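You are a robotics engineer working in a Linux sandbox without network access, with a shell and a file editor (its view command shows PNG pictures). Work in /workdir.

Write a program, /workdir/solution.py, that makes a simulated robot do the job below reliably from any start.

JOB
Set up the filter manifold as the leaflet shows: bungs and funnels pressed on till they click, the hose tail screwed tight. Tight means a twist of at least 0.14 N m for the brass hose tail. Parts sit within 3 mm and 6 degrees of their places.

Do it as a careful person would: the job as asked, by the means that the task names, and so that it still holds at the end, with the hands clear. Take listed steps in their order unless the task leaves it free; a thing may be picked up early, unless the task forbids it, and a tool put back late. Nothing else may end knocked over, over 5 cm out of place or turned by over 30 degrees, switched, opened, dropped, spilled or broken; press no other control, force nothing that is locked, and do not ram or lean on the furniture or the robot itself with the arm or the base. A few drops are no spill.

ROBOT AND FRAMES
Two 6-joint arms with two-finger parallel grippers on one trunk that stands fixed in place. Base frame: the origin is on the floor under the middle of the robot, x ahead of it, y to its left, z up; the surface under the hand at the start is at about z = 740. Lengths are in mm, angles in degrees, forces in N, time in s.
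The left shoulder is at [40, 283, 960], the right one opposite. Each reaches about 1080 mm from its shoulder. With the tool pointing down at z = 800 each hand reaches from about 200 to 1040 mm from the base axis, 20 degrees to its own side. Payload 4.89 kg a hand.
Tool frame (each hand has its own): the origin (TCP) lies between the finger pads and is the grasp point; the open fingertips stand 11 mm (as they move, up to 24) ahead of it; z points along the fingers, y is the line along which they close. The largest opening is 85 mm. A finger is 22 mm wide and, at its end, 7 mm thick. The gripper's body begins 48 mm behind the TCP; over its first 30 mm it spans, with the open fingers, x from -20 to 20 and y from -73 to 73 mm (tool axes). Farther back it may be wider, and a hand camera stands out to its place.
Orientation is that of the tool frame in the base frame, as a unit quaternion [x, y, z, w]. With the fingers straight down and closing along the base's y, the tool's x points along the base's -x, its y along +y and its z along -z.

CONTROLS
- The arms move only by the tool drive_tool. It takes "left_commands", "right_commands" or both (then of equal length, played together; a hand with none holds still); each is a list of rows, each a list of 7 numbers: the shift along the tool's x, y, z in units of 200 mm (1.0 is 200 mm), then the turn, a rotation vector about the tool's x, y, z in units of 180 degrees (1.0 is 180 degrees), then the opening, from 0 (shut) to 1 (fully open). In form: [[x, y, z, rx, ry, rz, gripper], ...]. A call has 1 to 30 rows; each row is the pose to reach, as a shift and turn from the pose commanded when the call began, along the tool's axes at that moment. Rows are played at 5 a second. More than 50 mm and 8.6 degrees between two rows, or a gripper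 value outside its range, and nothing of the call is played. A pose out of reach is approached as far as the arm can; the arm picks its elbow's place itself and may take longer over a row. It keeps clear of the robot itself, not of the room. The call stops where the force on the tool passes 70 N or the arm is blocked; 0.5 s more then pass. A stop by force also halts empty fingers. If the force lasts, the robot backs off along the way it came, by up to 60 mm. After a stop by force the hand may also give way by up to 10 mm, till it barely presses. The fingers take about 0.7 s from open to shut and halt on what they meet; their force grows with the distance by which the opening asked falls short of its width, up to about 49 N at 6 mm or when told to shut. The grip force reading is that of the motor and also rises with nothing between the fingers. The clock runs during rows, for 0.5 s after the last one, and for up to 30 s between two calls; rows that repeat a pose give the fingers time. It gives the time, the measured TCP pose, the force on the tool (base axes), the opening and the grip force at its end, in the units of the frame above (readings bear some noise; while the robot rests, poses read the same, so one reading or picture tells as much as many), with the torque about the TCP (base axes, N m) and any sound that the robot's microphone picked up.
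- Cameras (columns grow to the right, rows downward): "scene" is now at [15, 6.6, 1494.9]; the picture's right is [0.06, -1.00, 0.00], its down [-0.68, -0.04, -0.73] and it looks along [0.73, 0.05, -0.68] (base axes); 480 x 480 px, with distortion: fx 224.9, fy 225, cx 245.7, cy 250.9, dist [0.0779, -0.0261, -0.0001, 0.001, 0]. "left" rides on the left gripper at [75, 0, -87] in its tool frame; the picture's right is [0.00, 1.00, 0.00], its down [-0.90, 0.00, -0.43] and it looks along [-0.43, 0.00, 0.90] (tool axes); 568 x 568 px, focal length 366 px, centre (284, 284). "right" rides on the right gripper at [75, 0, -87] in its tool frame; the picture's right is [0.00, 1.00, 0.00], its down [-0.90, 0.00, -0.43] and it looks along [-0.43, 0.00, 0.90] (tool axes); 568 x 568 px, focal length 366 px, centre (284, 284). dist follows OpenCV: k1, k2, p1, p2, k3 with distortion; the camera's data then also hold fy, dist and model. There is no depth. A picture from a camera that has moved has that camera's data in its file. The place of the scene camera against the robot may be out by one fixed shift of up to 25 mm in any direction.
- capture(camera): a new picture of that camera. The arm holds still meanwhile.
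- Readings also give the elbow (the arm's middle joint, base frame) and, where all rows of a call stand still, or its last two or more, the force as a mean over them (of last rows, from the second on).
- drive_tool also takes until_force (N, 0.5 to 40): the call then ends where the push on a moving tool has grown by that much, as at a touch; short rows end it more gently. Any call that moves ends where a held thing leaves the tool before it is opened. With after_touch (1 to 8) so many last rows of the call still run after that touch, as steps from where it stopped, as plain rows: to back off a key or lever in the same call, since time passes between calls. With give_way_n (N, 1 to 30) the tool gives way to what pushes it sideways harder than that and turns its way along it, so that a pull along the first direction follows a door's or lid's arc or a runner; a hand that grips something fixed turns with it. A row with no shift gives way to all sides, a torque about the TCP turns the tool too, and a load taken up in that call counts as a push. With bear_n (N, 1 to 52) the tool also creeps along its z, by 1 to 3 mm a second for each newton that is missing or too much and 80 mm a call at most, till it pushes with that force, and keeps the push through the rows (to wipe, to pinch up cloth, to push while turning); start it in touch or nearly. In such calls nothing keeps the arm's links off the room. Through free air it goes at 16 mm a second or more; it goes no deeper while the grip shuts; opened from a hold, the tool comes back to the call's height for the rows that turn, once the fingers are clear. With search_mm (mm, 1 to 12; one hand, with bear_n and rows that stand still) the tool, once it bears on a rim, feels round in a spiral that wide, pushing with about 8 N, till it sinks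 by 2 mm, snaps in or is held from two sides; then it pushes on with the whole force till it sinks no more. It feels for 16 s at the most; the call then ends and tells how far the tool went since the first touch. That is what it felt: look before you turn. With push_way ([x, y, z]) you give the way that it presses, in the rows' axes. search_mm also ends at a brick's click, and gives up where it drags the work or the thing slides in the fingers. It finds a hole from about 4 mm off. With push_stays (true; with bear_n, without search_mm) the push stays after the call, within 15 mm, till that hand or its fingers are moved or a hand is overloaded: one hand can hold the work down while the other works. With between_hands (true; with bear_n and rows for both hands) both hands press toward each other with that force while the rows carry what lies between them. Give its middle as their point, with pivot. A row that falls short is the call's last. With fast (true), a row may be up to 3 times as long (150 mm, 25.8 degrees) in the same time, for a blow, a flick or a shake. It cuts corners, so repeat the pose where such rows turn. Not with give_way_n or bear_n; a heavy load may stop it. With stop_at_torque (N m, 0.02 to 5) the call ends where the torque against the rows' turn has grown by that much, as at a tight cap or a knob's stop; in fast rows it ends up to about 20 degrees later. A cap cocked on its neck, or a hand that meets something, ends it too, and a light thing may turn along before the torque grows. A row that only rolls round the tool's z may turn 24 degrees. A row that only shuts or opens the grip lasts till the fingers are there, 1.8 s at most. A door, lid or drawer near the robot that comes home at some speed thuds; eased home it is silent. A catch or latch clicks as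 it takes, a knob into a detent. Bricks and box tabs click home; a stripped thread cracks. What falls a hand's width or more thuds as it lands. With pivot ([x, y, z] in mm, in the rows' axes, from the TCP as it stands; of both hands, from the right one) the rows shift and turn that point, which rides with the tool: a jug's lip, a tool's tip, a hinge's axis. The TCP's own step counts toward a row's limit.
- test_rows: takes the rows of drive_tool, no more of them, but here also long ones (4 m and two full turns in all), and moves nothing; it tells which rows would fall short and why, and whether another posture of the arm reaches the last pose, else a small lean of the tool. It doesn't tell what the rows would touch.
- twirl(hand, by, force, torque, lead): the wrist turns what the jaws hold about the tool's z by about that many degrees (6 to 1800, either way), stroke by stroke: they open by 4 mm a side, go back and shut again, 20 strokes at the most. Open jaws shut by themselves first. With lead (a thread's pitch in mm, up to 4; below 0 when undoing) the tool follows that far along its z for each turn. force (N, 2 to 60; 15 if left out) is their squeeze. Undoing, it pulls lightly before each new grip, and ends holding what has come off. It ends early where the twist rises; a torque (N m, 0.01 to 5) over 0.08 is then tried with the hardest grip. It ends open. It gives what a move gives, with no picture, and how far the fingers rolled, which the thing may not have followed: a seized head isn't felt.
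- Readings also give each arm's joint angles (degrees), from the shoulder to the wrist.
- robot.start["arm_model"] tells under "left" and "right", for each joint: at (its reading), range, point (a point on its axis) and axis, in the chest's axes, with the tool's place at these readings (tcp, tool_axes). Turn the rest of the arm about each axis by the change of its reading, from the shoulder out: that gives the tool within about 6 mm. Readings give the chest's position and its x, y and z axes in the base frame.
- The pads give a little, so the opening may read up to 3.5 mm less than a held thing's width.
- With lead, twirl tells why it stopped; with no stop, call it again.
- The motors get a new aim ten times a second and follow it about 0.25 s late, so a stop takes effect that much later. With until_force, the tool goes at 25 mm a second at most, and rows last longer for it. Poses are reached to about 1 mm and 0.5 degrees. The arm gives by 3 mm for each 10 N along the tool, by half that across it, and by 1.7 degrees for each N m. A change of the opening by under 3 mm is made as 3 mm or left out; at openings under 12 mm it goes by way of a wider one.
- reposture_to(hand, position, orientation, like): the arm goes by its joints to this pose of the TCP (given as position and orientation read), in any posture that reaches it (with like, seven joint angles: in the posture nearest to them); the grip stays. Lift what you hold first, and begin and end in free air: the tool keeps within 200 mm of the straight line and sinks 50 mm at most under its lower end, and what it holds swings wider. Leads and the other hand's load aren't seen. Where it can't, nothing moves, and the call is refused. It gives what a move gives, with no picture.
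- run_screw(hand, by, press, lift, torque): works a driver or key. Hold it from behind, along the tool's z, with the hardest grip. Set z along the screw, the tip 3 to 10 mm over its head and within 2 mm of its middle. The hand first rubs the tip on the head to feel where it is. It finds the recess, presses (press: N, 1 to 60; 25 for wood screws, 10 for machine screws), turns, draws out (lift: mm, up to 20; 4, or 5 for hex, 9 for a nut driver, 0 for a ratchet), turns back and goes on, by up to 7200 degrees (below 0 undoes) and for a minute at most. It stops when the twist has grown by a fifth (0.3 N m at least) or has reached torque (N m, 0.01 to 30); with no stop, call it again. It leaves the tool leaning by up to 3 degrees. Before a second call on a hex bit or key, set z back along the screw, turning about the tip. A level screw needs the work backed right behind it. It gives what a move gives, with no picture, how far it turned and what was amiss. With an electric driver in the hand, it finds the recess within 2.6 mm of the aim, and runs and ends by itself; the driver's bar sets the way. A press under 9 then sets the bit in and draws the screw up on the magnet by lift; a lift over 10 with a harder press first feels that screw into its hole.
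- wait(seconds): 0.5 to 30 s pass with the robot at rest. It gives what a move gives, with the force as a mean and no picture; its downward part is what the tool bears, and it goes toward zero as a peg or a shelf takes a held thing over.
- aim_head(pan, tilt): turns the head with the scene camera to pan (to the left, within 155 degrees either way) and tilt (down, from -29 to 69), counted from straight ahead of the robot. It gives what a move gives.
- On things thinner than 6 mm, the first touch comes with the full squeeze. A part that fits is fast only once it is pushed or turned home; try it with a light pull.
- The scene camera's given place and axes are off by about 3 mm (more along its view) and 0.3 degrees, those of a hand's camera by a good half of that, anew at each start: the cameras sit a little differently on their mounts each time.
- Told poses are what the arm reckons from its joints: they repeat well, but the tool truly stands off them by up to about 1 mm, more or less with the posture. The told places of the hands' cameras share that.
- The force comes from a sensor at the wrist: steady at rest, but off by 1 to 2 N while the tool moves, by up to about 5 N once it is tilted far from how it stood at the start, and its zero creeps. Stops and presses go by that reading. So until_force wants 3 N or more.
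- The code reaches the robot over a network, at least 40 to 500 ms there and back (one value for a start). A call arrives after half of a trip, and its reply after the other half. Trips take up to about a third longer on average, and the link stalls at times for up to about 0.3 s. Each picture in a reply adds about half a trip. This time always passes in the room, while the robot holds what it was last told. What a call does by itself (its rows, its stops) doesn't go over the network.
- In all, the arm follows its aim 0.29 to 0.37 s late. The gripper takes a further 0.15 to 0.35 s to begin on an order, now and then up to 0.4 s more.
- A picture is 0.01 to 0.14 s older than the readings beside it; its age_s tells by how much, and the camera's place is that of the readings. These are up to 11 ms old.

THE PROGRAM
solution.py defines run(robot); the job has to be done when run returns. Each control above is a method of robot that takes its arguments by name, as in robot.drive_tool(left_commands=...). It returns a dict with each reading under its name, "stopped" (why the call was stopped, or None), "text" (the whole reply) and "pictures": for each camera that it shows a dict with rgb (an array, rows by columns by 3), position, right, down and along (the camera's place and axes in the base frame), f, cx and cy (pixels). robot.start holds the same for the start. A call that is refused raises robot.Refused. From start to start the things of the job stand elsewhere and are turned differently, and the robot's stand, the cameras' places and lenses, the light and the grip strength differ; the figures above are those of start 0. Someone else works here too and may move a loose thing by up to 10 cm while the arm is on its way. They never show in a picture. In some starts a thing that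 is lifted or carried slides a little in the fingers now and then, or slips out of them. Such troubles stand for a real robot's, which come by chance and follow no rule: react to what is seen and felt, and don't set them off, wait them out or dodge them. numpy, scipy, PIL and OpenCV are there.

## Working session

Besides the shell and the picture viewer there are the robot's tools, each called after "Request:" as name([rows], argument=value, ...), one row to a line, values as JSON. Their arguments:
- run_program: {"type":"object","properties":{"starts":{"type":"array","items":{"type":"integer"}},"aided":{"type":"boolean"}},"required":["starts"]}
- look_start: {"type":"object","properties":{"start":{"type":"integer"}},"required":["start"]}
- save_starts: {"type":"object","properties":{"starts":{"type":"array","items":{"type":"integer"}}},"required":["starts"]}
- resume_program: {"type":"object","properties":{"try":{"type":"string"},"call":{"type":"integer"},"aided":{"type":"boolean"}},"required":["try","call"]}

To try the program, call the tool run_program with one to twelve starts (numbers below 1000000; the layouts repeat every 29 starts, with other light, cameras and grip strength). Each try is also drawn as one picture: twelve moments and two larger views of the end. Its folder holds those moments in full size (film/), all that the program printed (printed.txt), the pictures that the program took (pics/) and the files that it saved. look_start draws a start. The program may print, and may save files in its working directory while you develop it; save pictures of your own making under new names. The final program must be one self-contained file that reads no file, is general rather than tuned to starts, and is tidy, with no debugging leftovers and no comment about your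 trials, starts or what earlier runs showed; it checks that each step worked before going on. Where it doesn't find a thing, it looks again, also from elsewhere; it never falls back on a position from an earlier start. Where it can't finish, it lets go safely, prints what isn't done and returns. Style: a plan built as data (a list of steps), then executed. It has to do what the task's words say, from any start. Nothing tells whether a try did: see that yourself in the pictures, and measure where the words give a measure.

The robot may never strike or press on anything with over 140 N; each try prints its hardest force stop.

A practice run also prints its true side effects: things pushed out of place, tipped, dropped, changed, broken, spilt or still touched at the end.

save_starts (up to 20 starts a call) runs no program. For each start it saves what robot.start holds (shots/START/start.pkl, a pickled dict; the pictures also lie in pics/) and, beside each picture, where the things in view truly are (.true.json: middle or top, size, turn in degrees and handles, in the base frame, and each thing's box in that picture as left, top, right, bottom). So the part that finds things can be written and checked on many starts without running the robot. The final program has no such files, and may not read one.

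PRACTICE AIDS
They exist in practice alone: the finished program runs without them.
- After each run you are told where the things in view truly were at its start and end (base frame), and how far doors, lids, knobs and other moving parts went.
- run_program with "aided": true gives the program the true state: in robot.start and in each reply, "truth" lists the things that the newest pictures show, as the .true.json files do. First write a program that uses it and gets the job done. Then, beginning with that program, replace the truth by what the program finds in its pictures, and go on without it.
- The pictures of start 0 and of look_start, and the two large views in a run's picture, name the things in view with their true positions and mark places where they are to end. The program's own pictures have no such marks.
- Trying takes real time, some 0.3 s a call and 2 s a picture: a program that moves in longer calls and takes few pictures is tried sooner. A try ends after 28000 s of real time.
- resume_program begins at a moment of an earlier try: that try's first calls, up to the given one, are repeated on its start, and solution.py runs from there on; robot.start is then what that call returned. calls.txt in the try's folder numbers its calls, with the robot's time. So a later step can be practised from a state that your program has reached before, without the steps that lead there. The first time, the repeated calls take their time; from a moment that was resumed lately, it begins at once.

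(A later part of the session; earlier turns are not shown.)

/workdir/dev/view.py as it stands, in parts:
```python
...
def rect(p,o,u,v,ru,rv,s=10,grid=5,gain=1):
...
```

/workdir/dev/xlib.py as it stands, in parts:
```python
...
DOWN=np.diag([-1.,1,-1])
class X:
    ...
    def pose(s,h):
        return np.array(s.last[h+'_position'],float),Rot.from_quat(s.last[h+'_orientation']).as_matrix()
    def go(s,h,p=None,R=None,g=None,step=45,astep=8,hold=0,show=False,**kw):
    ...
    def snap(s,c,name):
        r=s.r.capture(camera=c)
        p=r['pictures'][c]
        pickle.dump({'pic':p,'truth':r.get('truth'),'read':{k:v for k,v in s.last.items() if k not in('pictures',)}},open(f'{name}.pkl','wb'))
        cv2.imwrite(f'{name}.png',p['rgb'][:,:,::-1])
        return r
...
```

Request:
run_program(starts=[0], aided=true)

```text
start 0: the program ran to its end; ended at 116 s after 69 calls; force stops 0; side effects: none; picture: runs/006_start0/film.png
truly, at the start (base frame, mm): steel manifold middle [876.0, 88.0, 779.0], turned -87.0 degrees; blue filter base middle [694.0, 397.0, 765.0], turned 48.0 degrees; white support disc middle [784.0, 413.0, 776.0], turned -91.0 degrees; funnel lid middle [772.0, -388.0, 753.0], turned -123.0 degrees; blue filter base middle [683.0, 487.0, 765.0], turned -50.0 degrees; white support disc middle [859.0, 412.0, 776.0], turned -91.0 degrees; funnel lid middle [779.0, -203.0, 753.0], turned -156.0 degrees; blue filter base middle [1072.0, 349.0, 765.0], turned -131.0 degrees; white support disc middle [934.0, 411.0, 776.0], turned -91.0 degrees; funnel lid middle [909.0, -350.0, 753.0], turned -20.0 degrees; red bung middle [714.0, 114.0, 753.0], turned 111.0 degrees; amber funnel middle [672.0, -205.0, 767.0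], turned -115.0 degrees; red bung middle [735.0, 24.0, 753.0], turned -131.0 degrees; amber funnel middle [926.0, -216.0, 767.0], turned -89.0 degrees; red bung middle [660.0, -73.0, 753.0], turned -70.0 degrees; amber funnel middle [994.0, -307.0, 767.0], turned 87.0 degrees
truly, at the end (base frame, mm): steel manifold middle [876.0, 88.0, 779.0], turned -87.0 degrees; blue filter base middle [694.0, 397.0, 765.0], turned 48.0 degrees; funnel lid middle [772.0, -388.0, 753.0], turned -123.0 degrees; blue filter base middle [683.0, 487.0, 765.0], turned -50.0 degrees; white support disc middle [859.0, 412.0, 776.0], turned -91.0 degrees; funnel lid middle [779.0, -203.0, 753.0], turned -156.0 degrees; blue filter base middle [1072.0, 349.0, 765.0], turned -131.0 degrees; white support disc middle [934.0, 411.0, 776.0], turned -91.0 degrees; funnel lid middle [909.0, -350.0, 753.0], turned -20.0 degrees; red bung middle [714.0, 114.0, 753.0], turned 111.0 degrees; amber funnel middle [676.0, -207.0, 767.0], turned -38.0 degrees; red bung middle [735.0, 24.0, 753.0], turned -131.0 degrees; amber funnel middle [926.0, -216.0, 767.0], turned -89.0 degrees; red bung middle [660.0, -73.0, 753.0], turned -70.0 degrees; amber funnel middle [994.0, -307.0, 767.0], turned 87.0 degrees; brass hose tail middle [734.0, -89.0, 751.0], turned 167.0 degrees
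. ] 0.3 F [1.0, 2.7, 0.2] T [0.17, 0.09, -0.16] open 85.2 0.1 None [] t 75.9
go left [ 560.  200. 1000.] err [ 0.6 -0.3  0.8] 0.2 F [-0.1, 1.9, 0.1] T [0.19, 0.07, 0.01] open 85.2 0.1 None [] t 78.3
go right [ 620.  -60. 1000.] err [ 0.4  0.5 -0.3] 0.3 F [-0.4, -0.8, -0.5] T [0.1, -0.08, 0.01] open 25.9 49.5 None [] t 81.6
go left [ 580.6   52.6 1013.5] err [-0.   0.   0.5] 0.3 F [0.5, 1.8, 0.8] T [0.16, 0.11, -0.05] open 85.2 0.0 None [] t 83.3
go left [ 560.  250. 1000.] err [-0.9  0.2 -0.6] 0.4 F [0.3, 1.5, -0.1] T [0.09, 0.05, -0.01] open 85.2 0.0 None [] t 85.6
go right [ 620.  -60. 1000.] err [-0.1  0.   0.6] 0.4 F [0.0, -0.7, -0.9] T [0.1, 0.01, 0.01] open 25.9 48.9 None [] t 88.8
go right [ 730.5  -99.5 1000. ] err [-0.2 -0.3 -0.2] 0.3 F [0.1, -0.3, -0.7] T [0.03, 0.02, 0.02] open 25.9 49.0 None [] t 91.3
go right [730.5 -99.5 776. ] err [ 0.3 -0.7 -0.2] 0.2 F [-0.8, -0.1, -1.3] T [0.02, -0.12, 0.02] open 25.9 49.0 None [] t 93.2
go right [730.5 -99.5 760. ] err [ 0.8 -0.8  8.8] 0.0 F [-0.1, -0.4, 0.5] T [0.06, -0.03, 0.02] open 25.9 49.0 stopped in row 1 (right hand): the force on the tool changed by as much as was asked; the commanded pose now lies on the row's line, as far along as the tool got [] t 94.7
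go right [ 731.3 -100.3  768.8] err [-0.1  0.  -0.1] 0.1 F [-0.4, -0.3, -0.2] T [0.05, -0.06, 0.01] open 45.6 0.1 None [] t 96.1
go right [730.5 -99.5 900. ] err [-0.6  0.7  0.4] 0.1 F [-0.6, -0.8, -0.6] T [0.1, -0.08, -0.01] open 45.6 0.0 None [] t 97.6
go right [ 600. -350. 1000.] err [ 1.1 -0.5  1. ] 0.5 F [-0.3, -0.6, -0.4] T [0.08, -0.04, -0.01] open 85.2 0.1 None [] t 100.5
go left [ 700.  100. 1000.] err [-0.1  0.3  0.5] 0.2 F [-0.3, 0.4, 0.1] T [-0.08, -0.02, -0.01] open 85.2 0.1 None [] t 103.8
go left [ 906.5   88.  1037.3] err [-102.1    5.9  -18.3] 12.7 F [-0.3, -0.3, 0.5] T [0.04, -0.02, -0.02] open 85.2 0.1 None [] t 105.6
go left [906.5 100.  857.3] err [-99.2  -4.9 152.4] 12.4 F [-0.2, -0.1, 0.4] T [0.01, 0.0, 0.01] open 85.2 0.1 None [] t 107.1
go left [742.6 -30.  925.8] err [-0.5  0.2 -0.5] 0.4 F [1.3, 1.6, 1.5] T [-0.11, 0.34, -0.17] open 85.2 0.0 None [] t 110.0
go left [742.6 -30.  865.8] err [-0.2  0.1 -0.2] 0.3 F [1.2, 1.7, 1.7] T [-0.1, 0.36, -0.18] open 85.2 0.0 None [] t 111.3
go left [732.6 190.  865.8] err [-0.1 -0.2  1.3] 0.1 F [0.8, 0.8, 1.7] T [-0.02, 0.28, -0.11] open 85.2 0.2 None [] t 113.8
go left [732.6 190.  965.8] err [ 0.2 -0.1 -0.5] 0.0 F [1.0, 1.6, 1.0] T [-0.1, 0.25, -0.2] open 85.2 0.0 None [] t 115.7
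```

```bash
cd /workdir/runs/006_start0; cut -c1-170 printed.txt | head -24; python3 -c "
import cv2,numpy as np
def L(n,c=None):
    im=cv2.imread(n+'.png')[::-1,::-1]
    if c: im=cv2.resize(im[284-c:284+c,284-c:284+c],(568,568),interpolation=cv2.INTER_CUBIC)
    return im
ims=[L('t_top',90),L('f_top',130),L('m_top',160),L('f_held'),L('f_end1',120),L('f_end1b',120),L('f_end2',100),L('f_end2b',100),L('t_held')]
cv2.imwrite('/workdir/tmp/m.png',np.vstack([np.hstack(ims[i:i+3]) for i in (0,3,6)]))
ims=[L('t_end1',70),L('t_end1b',70),L('t_side',70),L('t_end2',70),L('m_side'),L('m_side2')]
cv2.imwrite('/workdir/tmp/m2.png',np.vstack([np.hstack(ims[i:i+3]) for i in (0,3)]))
"
```

```text
go left [ 600.  350. 1050.] err [-0.5  0.5  0.2] 0.1 F [-0.2, 0.1, 0.6] T [-0.01, -0.02, 0.0] open 85.2 0.1 None [] t 1.8
go right [763.5 -89.  790.3] err [0.1 0.4 0.7] 0.3 F [-0.8, 0.6, -0.6] T [-0.04, -0.08, 0.03] open 85.2 0.0 None [] t 4.7
go right [ 702.5 -205.   846.3] err [ 0.5 -1.2 -1.4] 0.5 F [-0.4, 0.1, -0.1] T [0.0, -0.05, 0.0] open 85.2 0.0 None [] t 6.7
go right [914.5 -76.  829.3] err [-98.4 -58.9   6.4] 0.2 F [-0.7, 0.1, 0.1] T [0.01, -0.12, 0.01] open 85.2 0.0 None [] t 8.9
go right [ 672. -205.  900.] err [-0.4 -0.4  0.2] 0.4 F [-0.4, -0.8, -0.2] T [0.13, -0.06, 0.01] open 85.2 0.0 None [] t 12.2
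go right [ 672. -205.  774.] err [ 0.3 -0.1 -0.5] 0.2 F [-0.2, 0.2, 0.2] T [-0.02, -0.05, 0.01] open 85.2 0.0 None [] t 13.7
go right [ 672.3 -205.1  773.5] err [-0.2 -0.1  0.4] 0.0 F [-0.3, 0.1, 0.7] T [-0.03, -0.06, 0.02] open 54.0 49.2 None [] t 16.0
go right [ 672. -205. 1000.] err [-0.2 -0.1  0.6] 0.0 F [-0.3, -0.1, -0.2] T [0.01, -0.05, -0.02] open 54.0 48.0 None [] t 18.4
go right [ 620.  -60. 1000.] err [ 0.1 -0.2 -0.3] 0.3 F [-0.3, -0.7, -0.6] T [0.1, -0.06, 0.0] open 54.0 48.1 None [] t 20.6
go left [ 590.5   24.2 1023.5] err [ 0.3 -0.   0.2] 0.1 F [0.4, 2.1, 0.6] T [0.11, 0.09, -0.07] open 85.2 0.0 None [] t 23.9
go left [588.9  29.  990. ] err [0.5 0.  0.3] 0.5 F [0.6, 2.2, 0.6] T [0.27, 0.1, -0.08] open 85.2 0.1 None [] t 25.7
go left [ 560.  200. 1000.] err [ 1.  -0.4 -1.7] 0.6 F [0.3, 2.3, 0.2] T [0.23, 0.06, -0.05] open 85.2 0.1 None [] t 28.3
go right [ 620.  -60. 1000.] err [ 0.2 -0.1  0.2] 0.4 F [0.0, 0.0, -0.2] T [-0.02, 0.0, 0.01] open 54.0 48.6 None [] t 31.5
go right [ 620.  -60. 1000.] err [-0.2 -0.5 -0.2] 0.1 F [-0.3, -0.5, -0.3] T [0.07, -0.04, 0.01] open 54.0 48.7 None [] t 34.8
go left [ 570.7   80.9 1023.5] err [0.2 0.4 0.3] 0.5 F [-0.1, 2.2, 0.5] T [0.11, 0.08, -0.02] open 85.2 0.0 None [] t 36.6
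go left [579.6  55.5 979.4] err [0.4 0.2 0.1] 0.8 F [0.4, 3.1, 0.8] T [0.29, 0.11, -0.06] open 85.2 0.1 None [] t 38.4
go left [ 560.  250. 1000.] err [-0.2  0.6 -1.7] 0.3 F [0.7, 2.7, 0.1] T [0.2, 0.08, -0.12] open 85.2 0.0 None [] t 41.4
go right [ 620.  -60. 1000.] err [ 0.  -0.2 -0.1] 0.3 F [0.1, -0.2, -0.2] T [0.03, 0.02, 0.01] open 54.0 48.4 None [] t 44.7
go right [ 672. -205. 1000.] err [-0.2  0.  -0.2] 0.3 F [-0.1, 0.2, -0.3] T [-0.04, -0.02, 0.0] open 54.0 49.5 None [] t 46.8
go right [ 672. -205.  782.] err [0.6 0.5 0.6] 0.2 F [-0.4, -0.4, -0.2] T [0.06, -0.07, 0.02] open 54.0 48.7 None [] t 48.6
go right [ 672. -205.  765.] err [0.1 0.4 9.2] 0.0 F [0.2, 0.0, 0.6] T [0.06, -0.02, 0.02] open 54.0 48.5 stopped in row 1 (right hand): the force on the tool changed by 
go right [ 672.1 -204.6  774.2] err [0.  0.1 0. ] 0.3 F [-0.2, -0.6, 0.7] T [0.09, -0.04, 0.01] open 85.2 0.0 None [] t 51.9
go right [ 672. -205.  900.] err [-0.1  0.5 -0.2] 0.0 F [-0.1, -0.6, 0.0] T [0.07, -0.03, -0.01] open 85.2 0.1 None [] t 53.4
go right [733. -89. 900.] err [-0.6 -0.5 -0.8] 0.4 F [-0.7, -0.3, 0.3] T [0.04, -0.12, 0.01] open 45.1 0.0 None [] t 55.0
```

View /workdir/tmp/m.png

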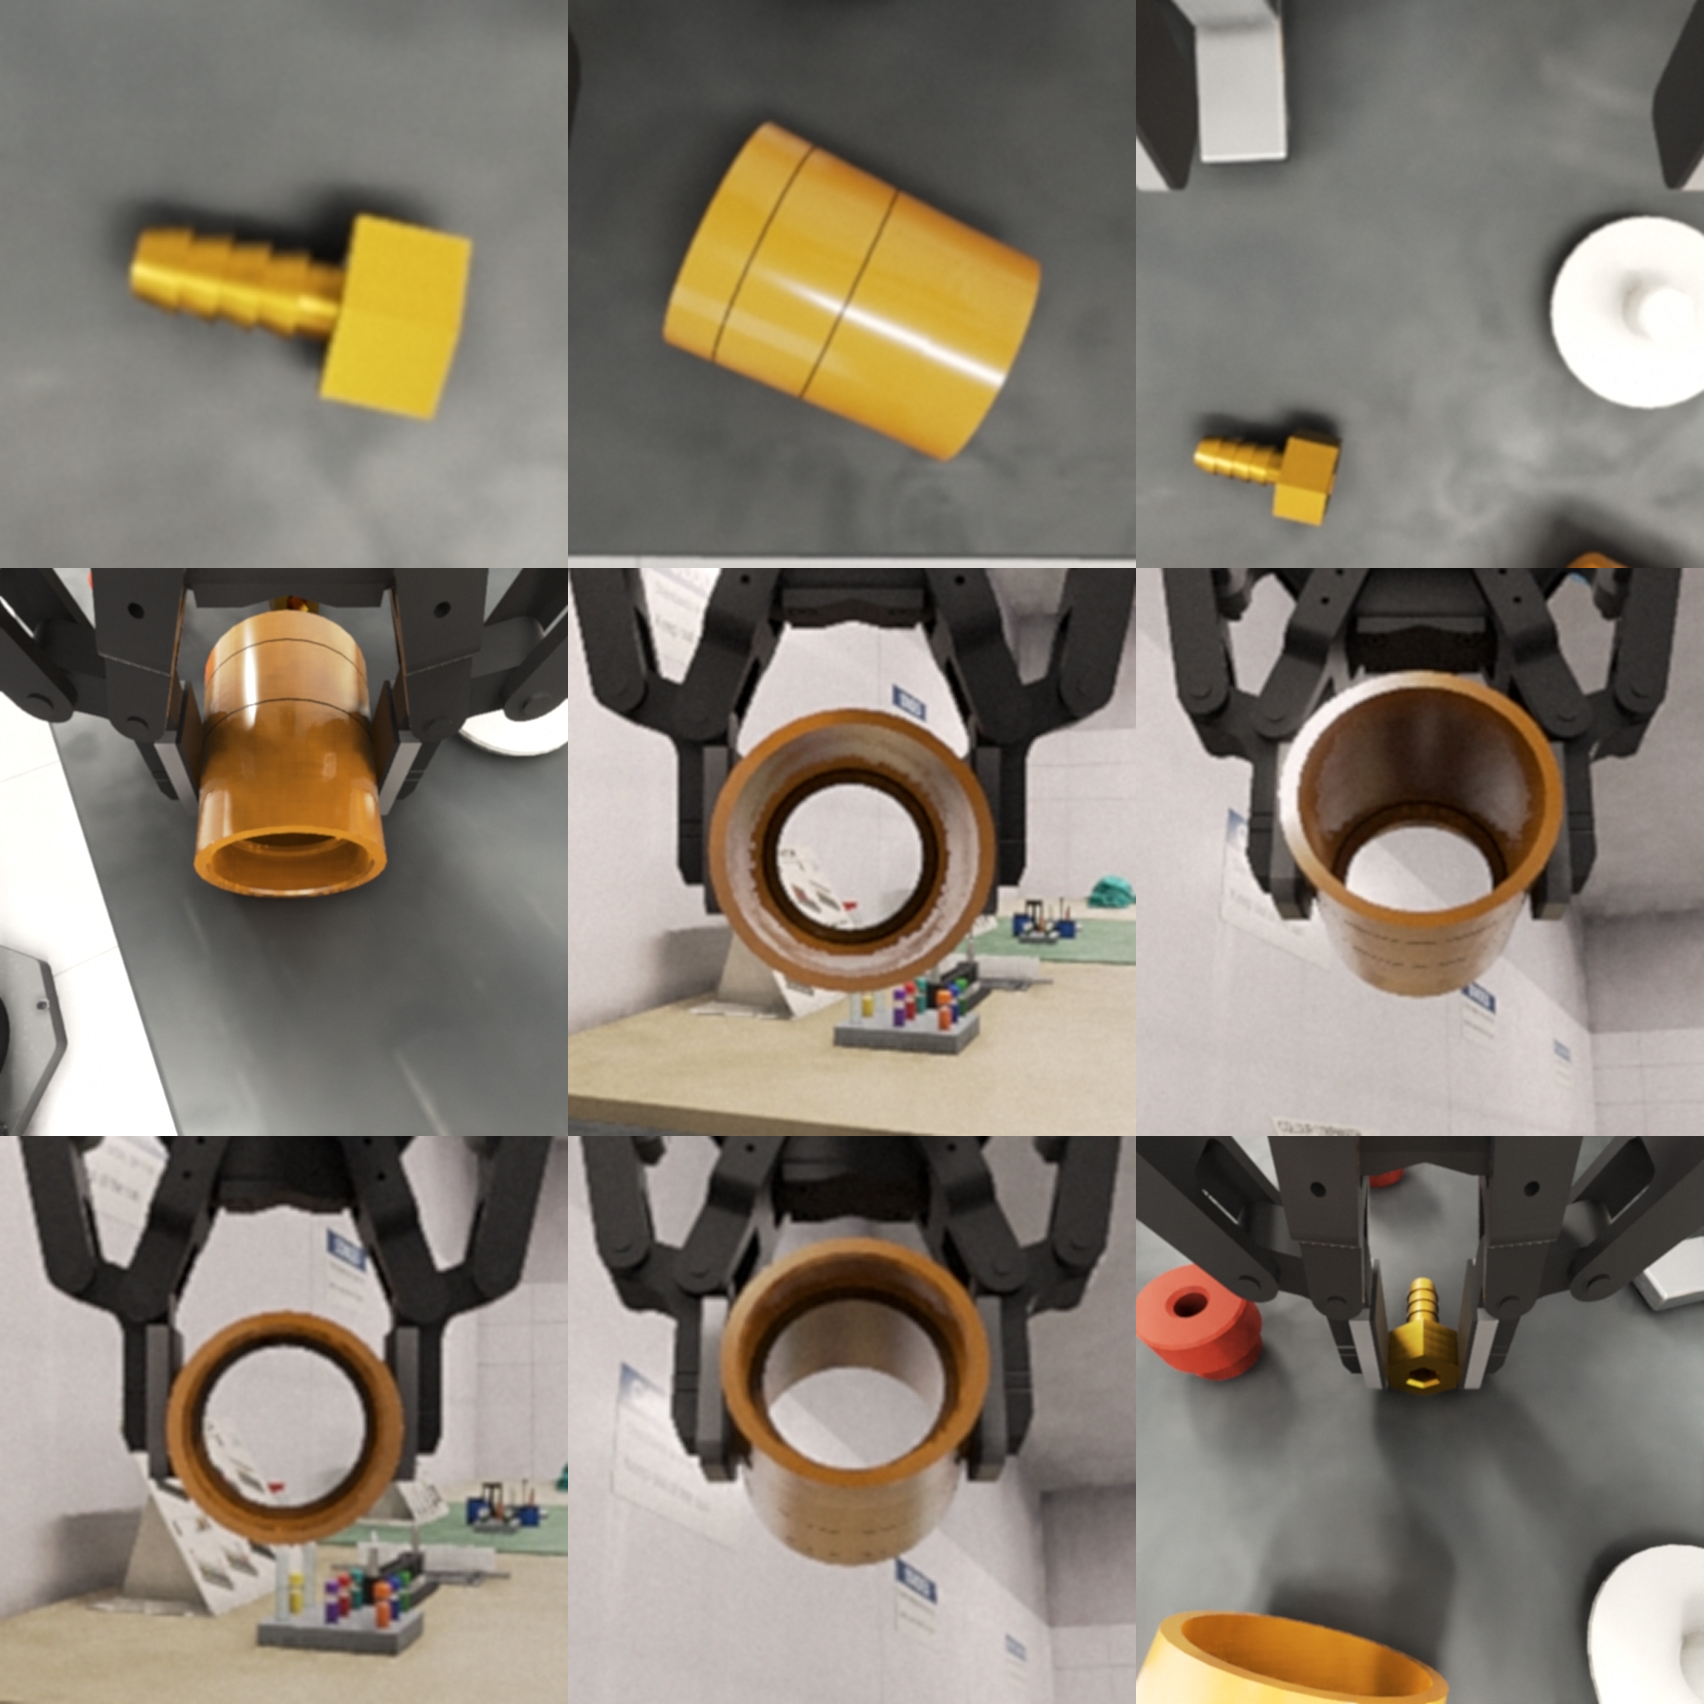

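View /workdir/tmp/m2.png

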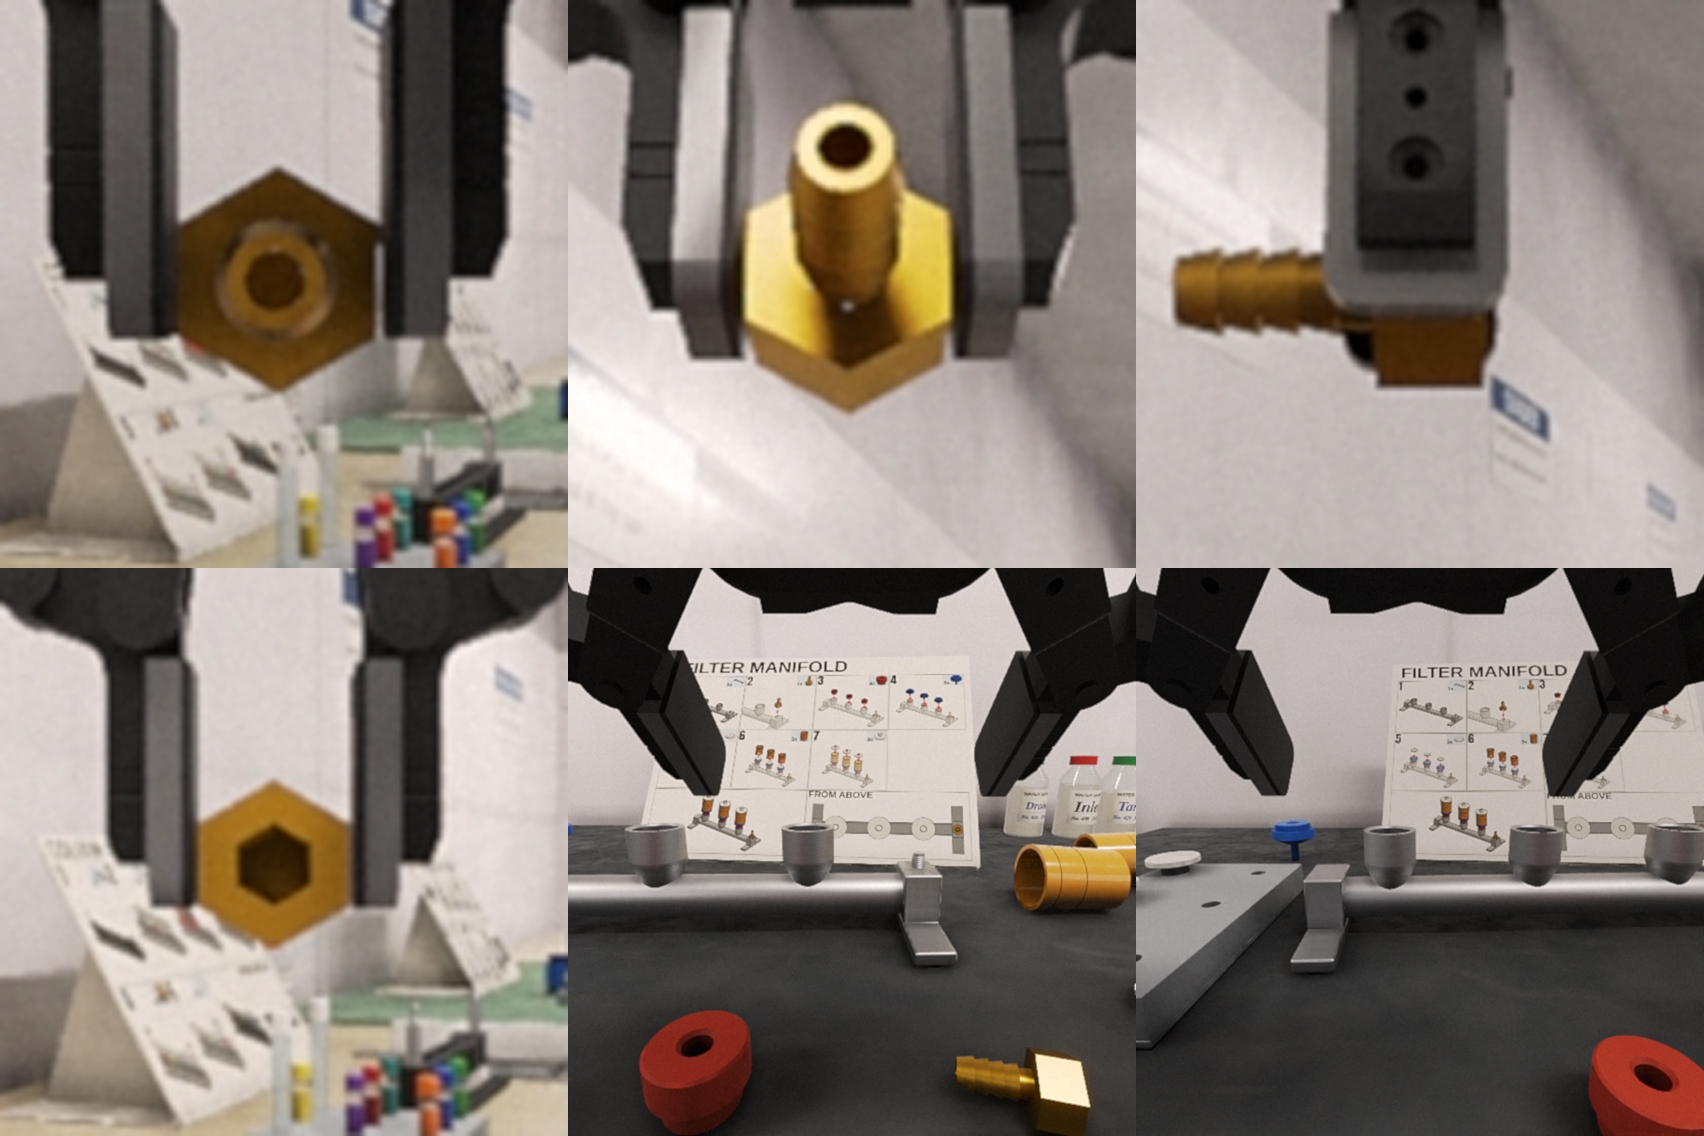

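```bash
cd /workdir/runs/006_start0; python3 -c "
import sys; sys.path.insert(0,'/workdir/dev')
from view import *
a=np.radians(-87);u=np.array([np.cos(a),np.sin(a),0]);v=np.array([-np.sin(a),np.cos(a),0])
o=np.array([876,88,740.])
p=pickle.load(open('m_side.pkl','rb'))['pic']
i1=rect(p,o,u,[0,0,1],(-50,200),(-5,90),s=7,gain=1.2)
p=pickle.load(open('m_side2.pkl','rb'))['pic']
i2=rect(p,o,u,[0,0,1],(-200,50),(-5,90),s=7,gain=1.2)
cv2.imwrite('/workdir/tmp/m.png',np.vstack([i1,i2]))
p=pickle.load(open('m_top2.pkl','rb'))['pic']
i1=rect(p,o+[0,0,78],u,v,(-200,200),(-40,40),s=4.5,gain=1.2)
i2=rect(p,o+[0,0,8],u,v,(-200,200),(-70,70),s=4.5,gain=1.2)
p=pickle.load(open('../004_start0/a4.pkl','rb'))['pic']
i3=rect(p,o+[0,0,78],u,v,(-200,200),(-40,40),s=4.5,gain=1.2)
cv2.imwrite('/workdir/tmp/m2.png',np.vstack([i1,i2,i3]))
p=pickle.load(open('t_top.pkl','rb'))['pic']
a=np.radians(77);u=np.array([np.cos(a),np.sin(a),0]);v=np.array([-np.sin(a),np.cos(a),0])
i1=rect(p,[733,-89,751],u,v,(-30,30),(-20,20),s=20)
p=pickle.load(open('f_top.pkl','rb'))['pic']
a=np.radians(65);u=np.array([np.cos(a),np.sin(a),0]);v=np.array([-np.sin(a),np.cos(a),0])
i2=rect(p,[672,-205,767],u,v,(-60,60),(-40,40),s=10)
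cv2.imwrite('/workdir/tmp/m3.png',np.vstack([i1,i2]))
"
```

```text
(no output)
```

View /workdir/tmp/m.png

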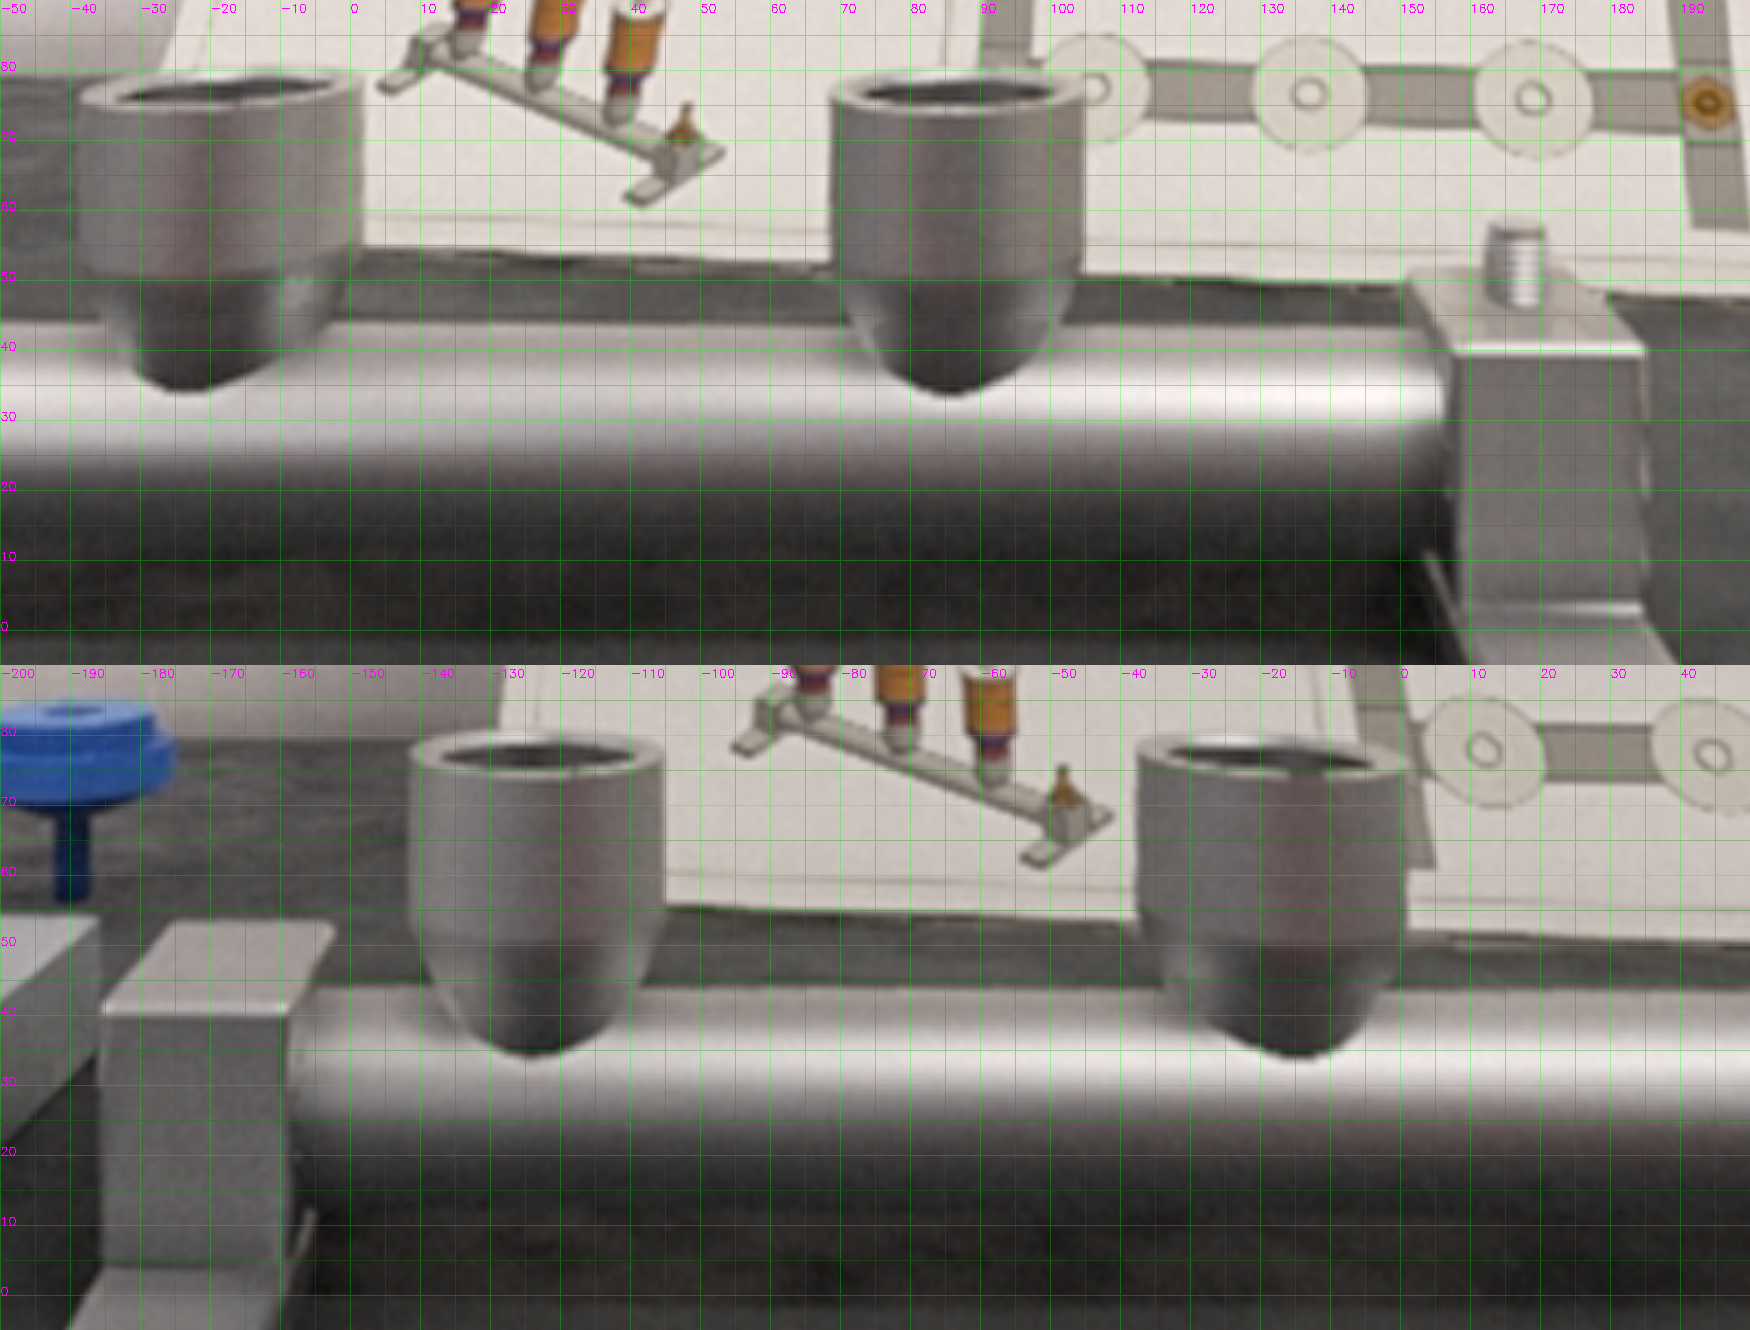

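View /workdir/tmp/m2.png

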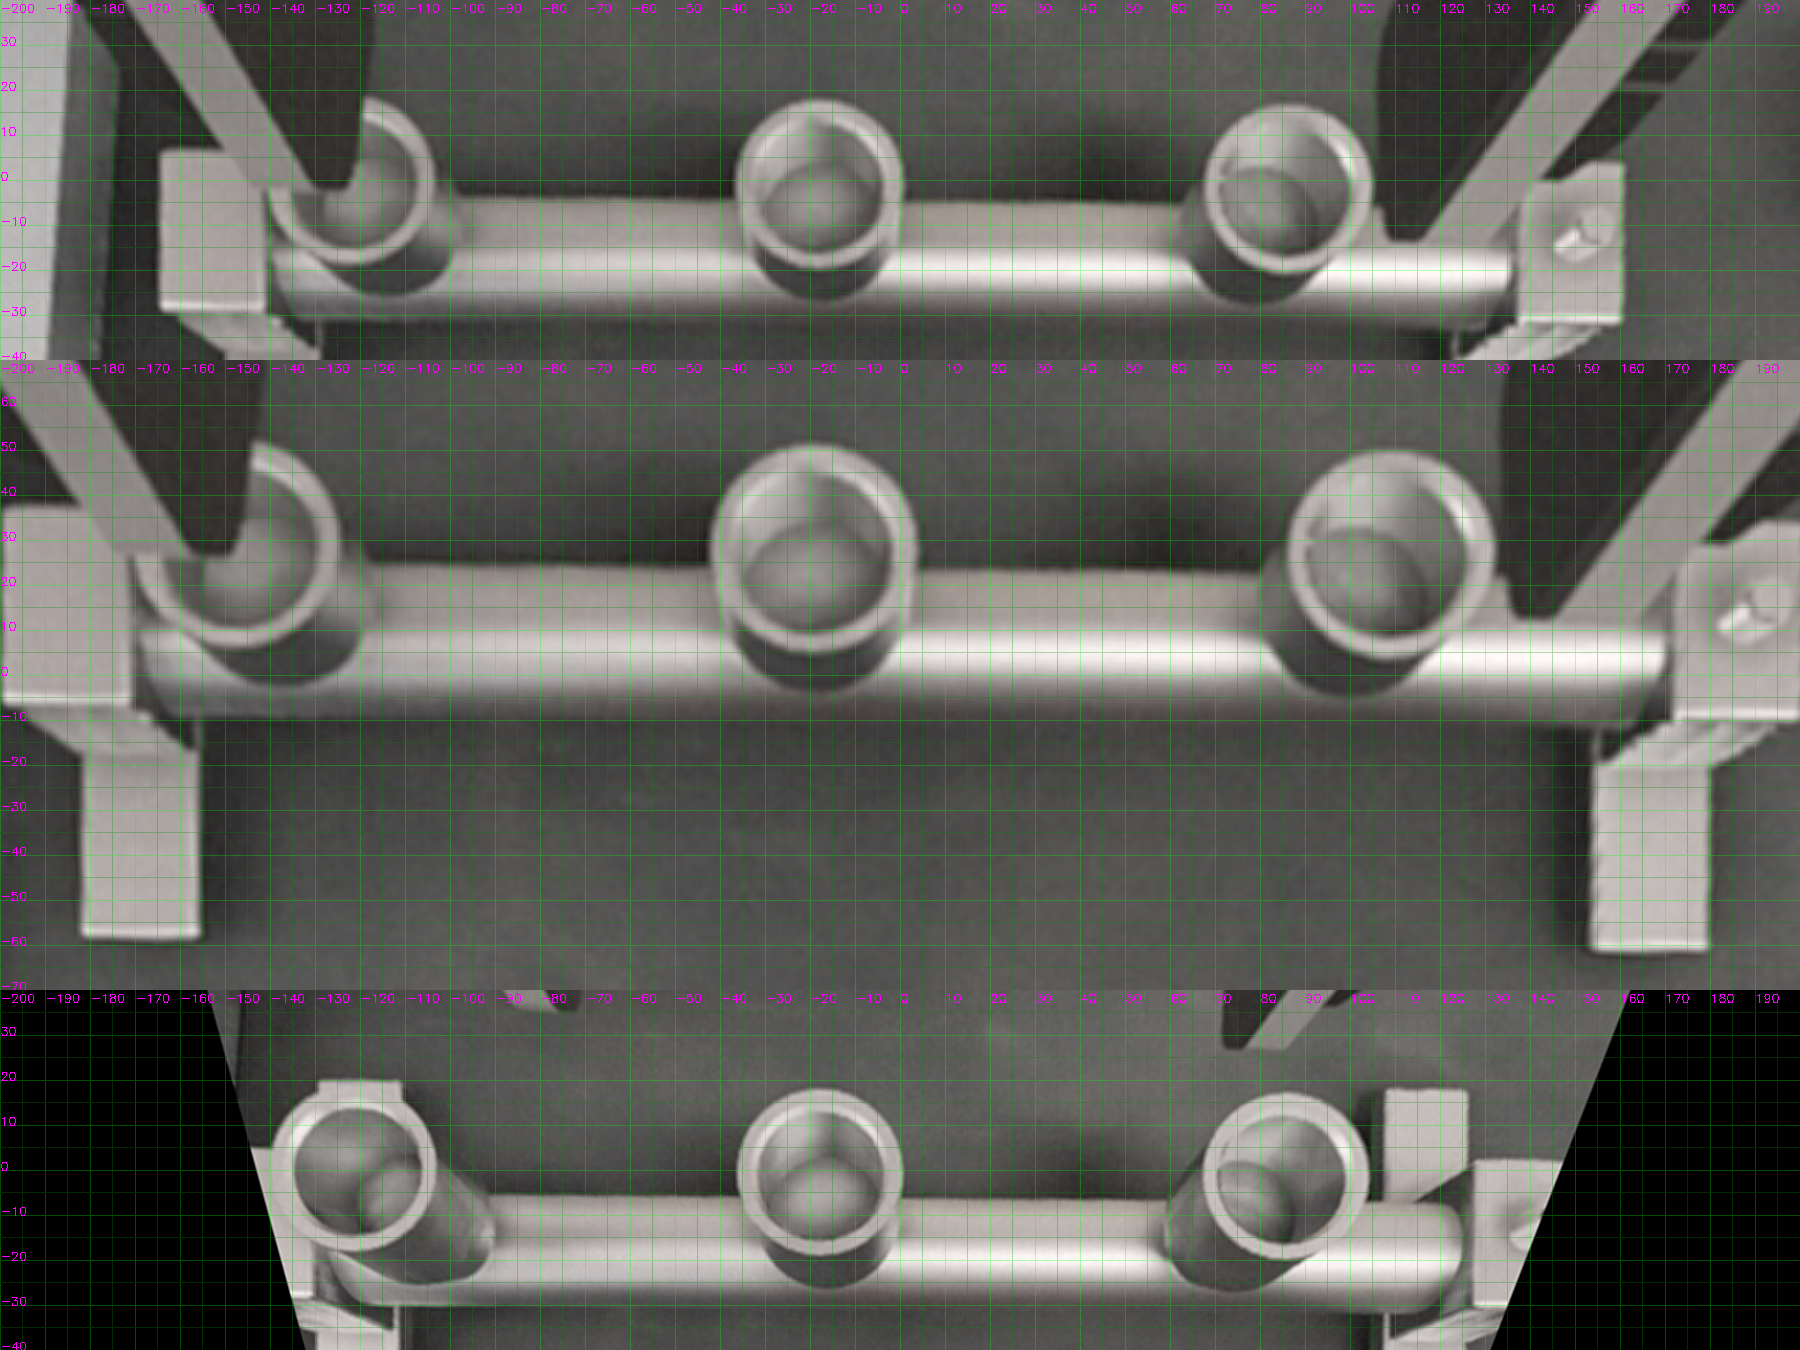

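View /workdir/tmp/m3.png

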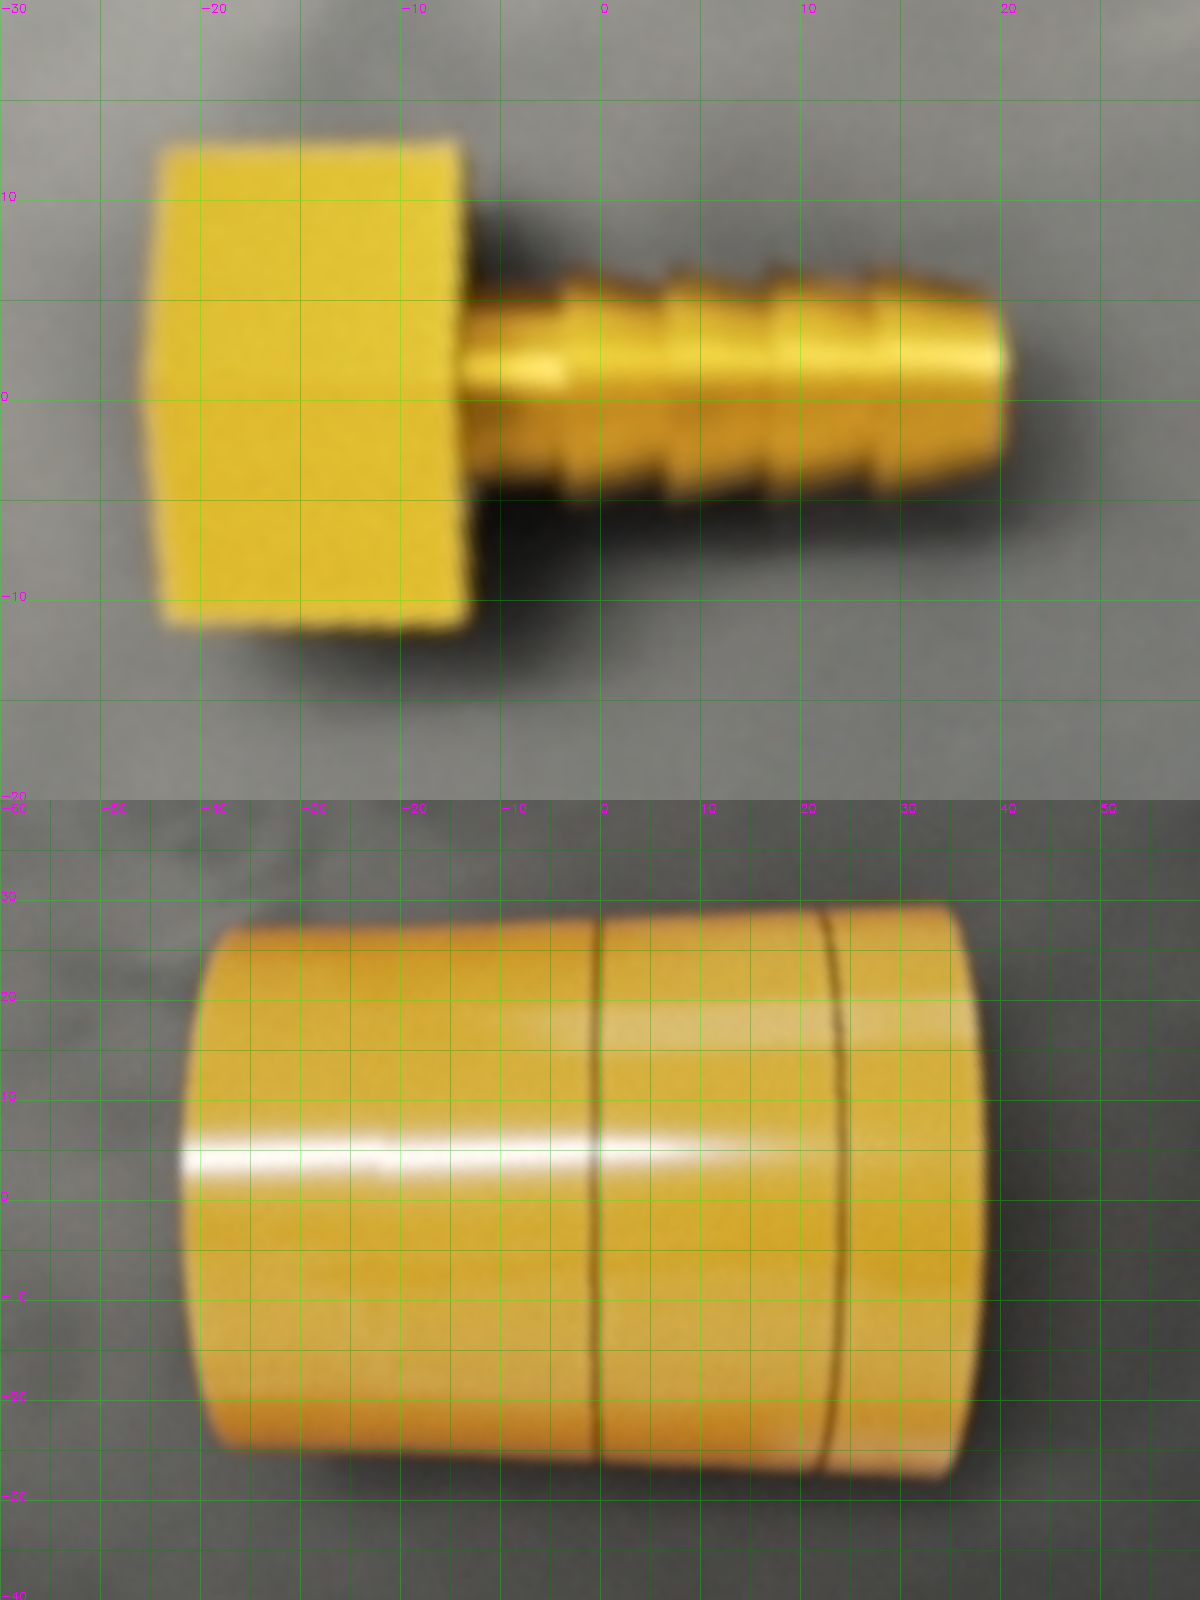

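```bash
cd /workdir; cat >> dev/xlib.py <<'E'
    def fine(s,h,p,R=None,**kw):
        s.go(h,p,R,**kw)
        for i in range(2):
            if np.linalg.norm(s.pose(h)[0]-p)<.25: break
            s.go(h,p,R)
    def extra(s):
        t=s.last['text'].split('\n')
        keys=('time_s','left_','right_','chest','head pan','left joints','right joints')
        print('   TEXT:',[l for l in t if not l.startswith(keys)],{k:v for k,v in s.last.items() if k not in('text','pictures','stopped','truth') and not k.startswith(keys)})
    def bear(s,h,n,rows=5,**kw):
        s.last=s.r.drive_tool(**{h+'_commands':[[0,0,0,0,0,0,s.g[h]]]*rows},bear_n=n,**kw)
        s.tell(h,'bear %g %s'%(n,kw))
    def tell(s,h,what):
        print(what,s.last[h+'_position'],'F',s.last[h+'_wrist_force'],'T',s.last[h+'_ft_torque'],'open',s.last[h+'_opening'],s.last['stopped'],'t',s.last['time_s']); s.extra()
    def truth(s,c='scene',names=''):
        r=s.r.capture(camera=c)
        T=r.get('truth') or []
        if isinstance(T,dict): T=T['things']
        for t in T:
            if names in t['name']: print('   TRUE',t['name'],t['centre'],t['yaw'],t['tilt'],t['foot_top_z'],t['size'],{k:v for k,v in t.items() if k not in('name','centre','yaw','tilt','foot_top_z','size','box')})
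        return T
E
cat > dev/e4.py <<'E'
def run(robot):
    x=X(robot); h='left'
    cups=[np.array([700,246.5]),np.array([700,141.]),np.array([700,36.])]
    def pick(xy,z,g,g2=0,R=DOWN):
        x.go(h,[*xy,940],R,g=g); x.go(h,[*xy,z]); x.go(h,g=g2); x.go(h,[*xy,940])
    def steps(xy,z0,z1,dz):
        for z in np.arange(z0,z1,-dz):
            p0,R0=x.pose(h)
            x.last=robot.drive_tool(left_commands=[[0,0,dz/200,0,0,0,x.g[h]]]+[[0,0,dz/200,0,0,0,x.g[h]]]*1)
            x.tell(h,'step')
            if x.last[h+'_wrist_force'][2]>50: break
    # bung 1: centred, stepwise
    pick([575,301],776,55)
    x.fine(h,[*cups[0],862]); x.snap(h,'r1_above')
    x.go(h,[*cups[0],835],until_force=4); x.extra()
    steps(cups[0],0,-28,2)
    x.snap(h,'r1_in'); x.truth(h,'bung')
    x.go(h,g=55); x.go(h,[*cups[0],880]); x.snap(h,'r1_done'); x.truth(h,'bung')
    # bung 2: 2.5 mm off, bear
    pick([810,167],776,55)
    c=cups[1]+[2.5,0]
    x.fine(h,[*c,862])
    x.go(h,[*c,835],until_force=4); x.extra()
    x.bear(h,15); x.bear(h,30); x.bear(h,45)
    x.go(h,g=55); x.go(h,[*c,880]); x.snap(h,'r2_done'); x.truth(h,'bung')
    # bung 3: 4 mm off, search
    pick([845,290],776,55)
    c=cups[2]+[3,3]
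    x.fine(h,[*c,862])
    x.go(h,[*c,835],until_force=4); x.extra()
    x.bear(h,45,search_mm=6)
    x.go(h,g=55); x.go(h,[*c,880]); x.snap(h,'r3_done'); x.truth(h,'')
    x.go(h,[600,200,950])
E
cat dev/xlib.py dev/e4.py > solution.py
```

```text
(no output)
```

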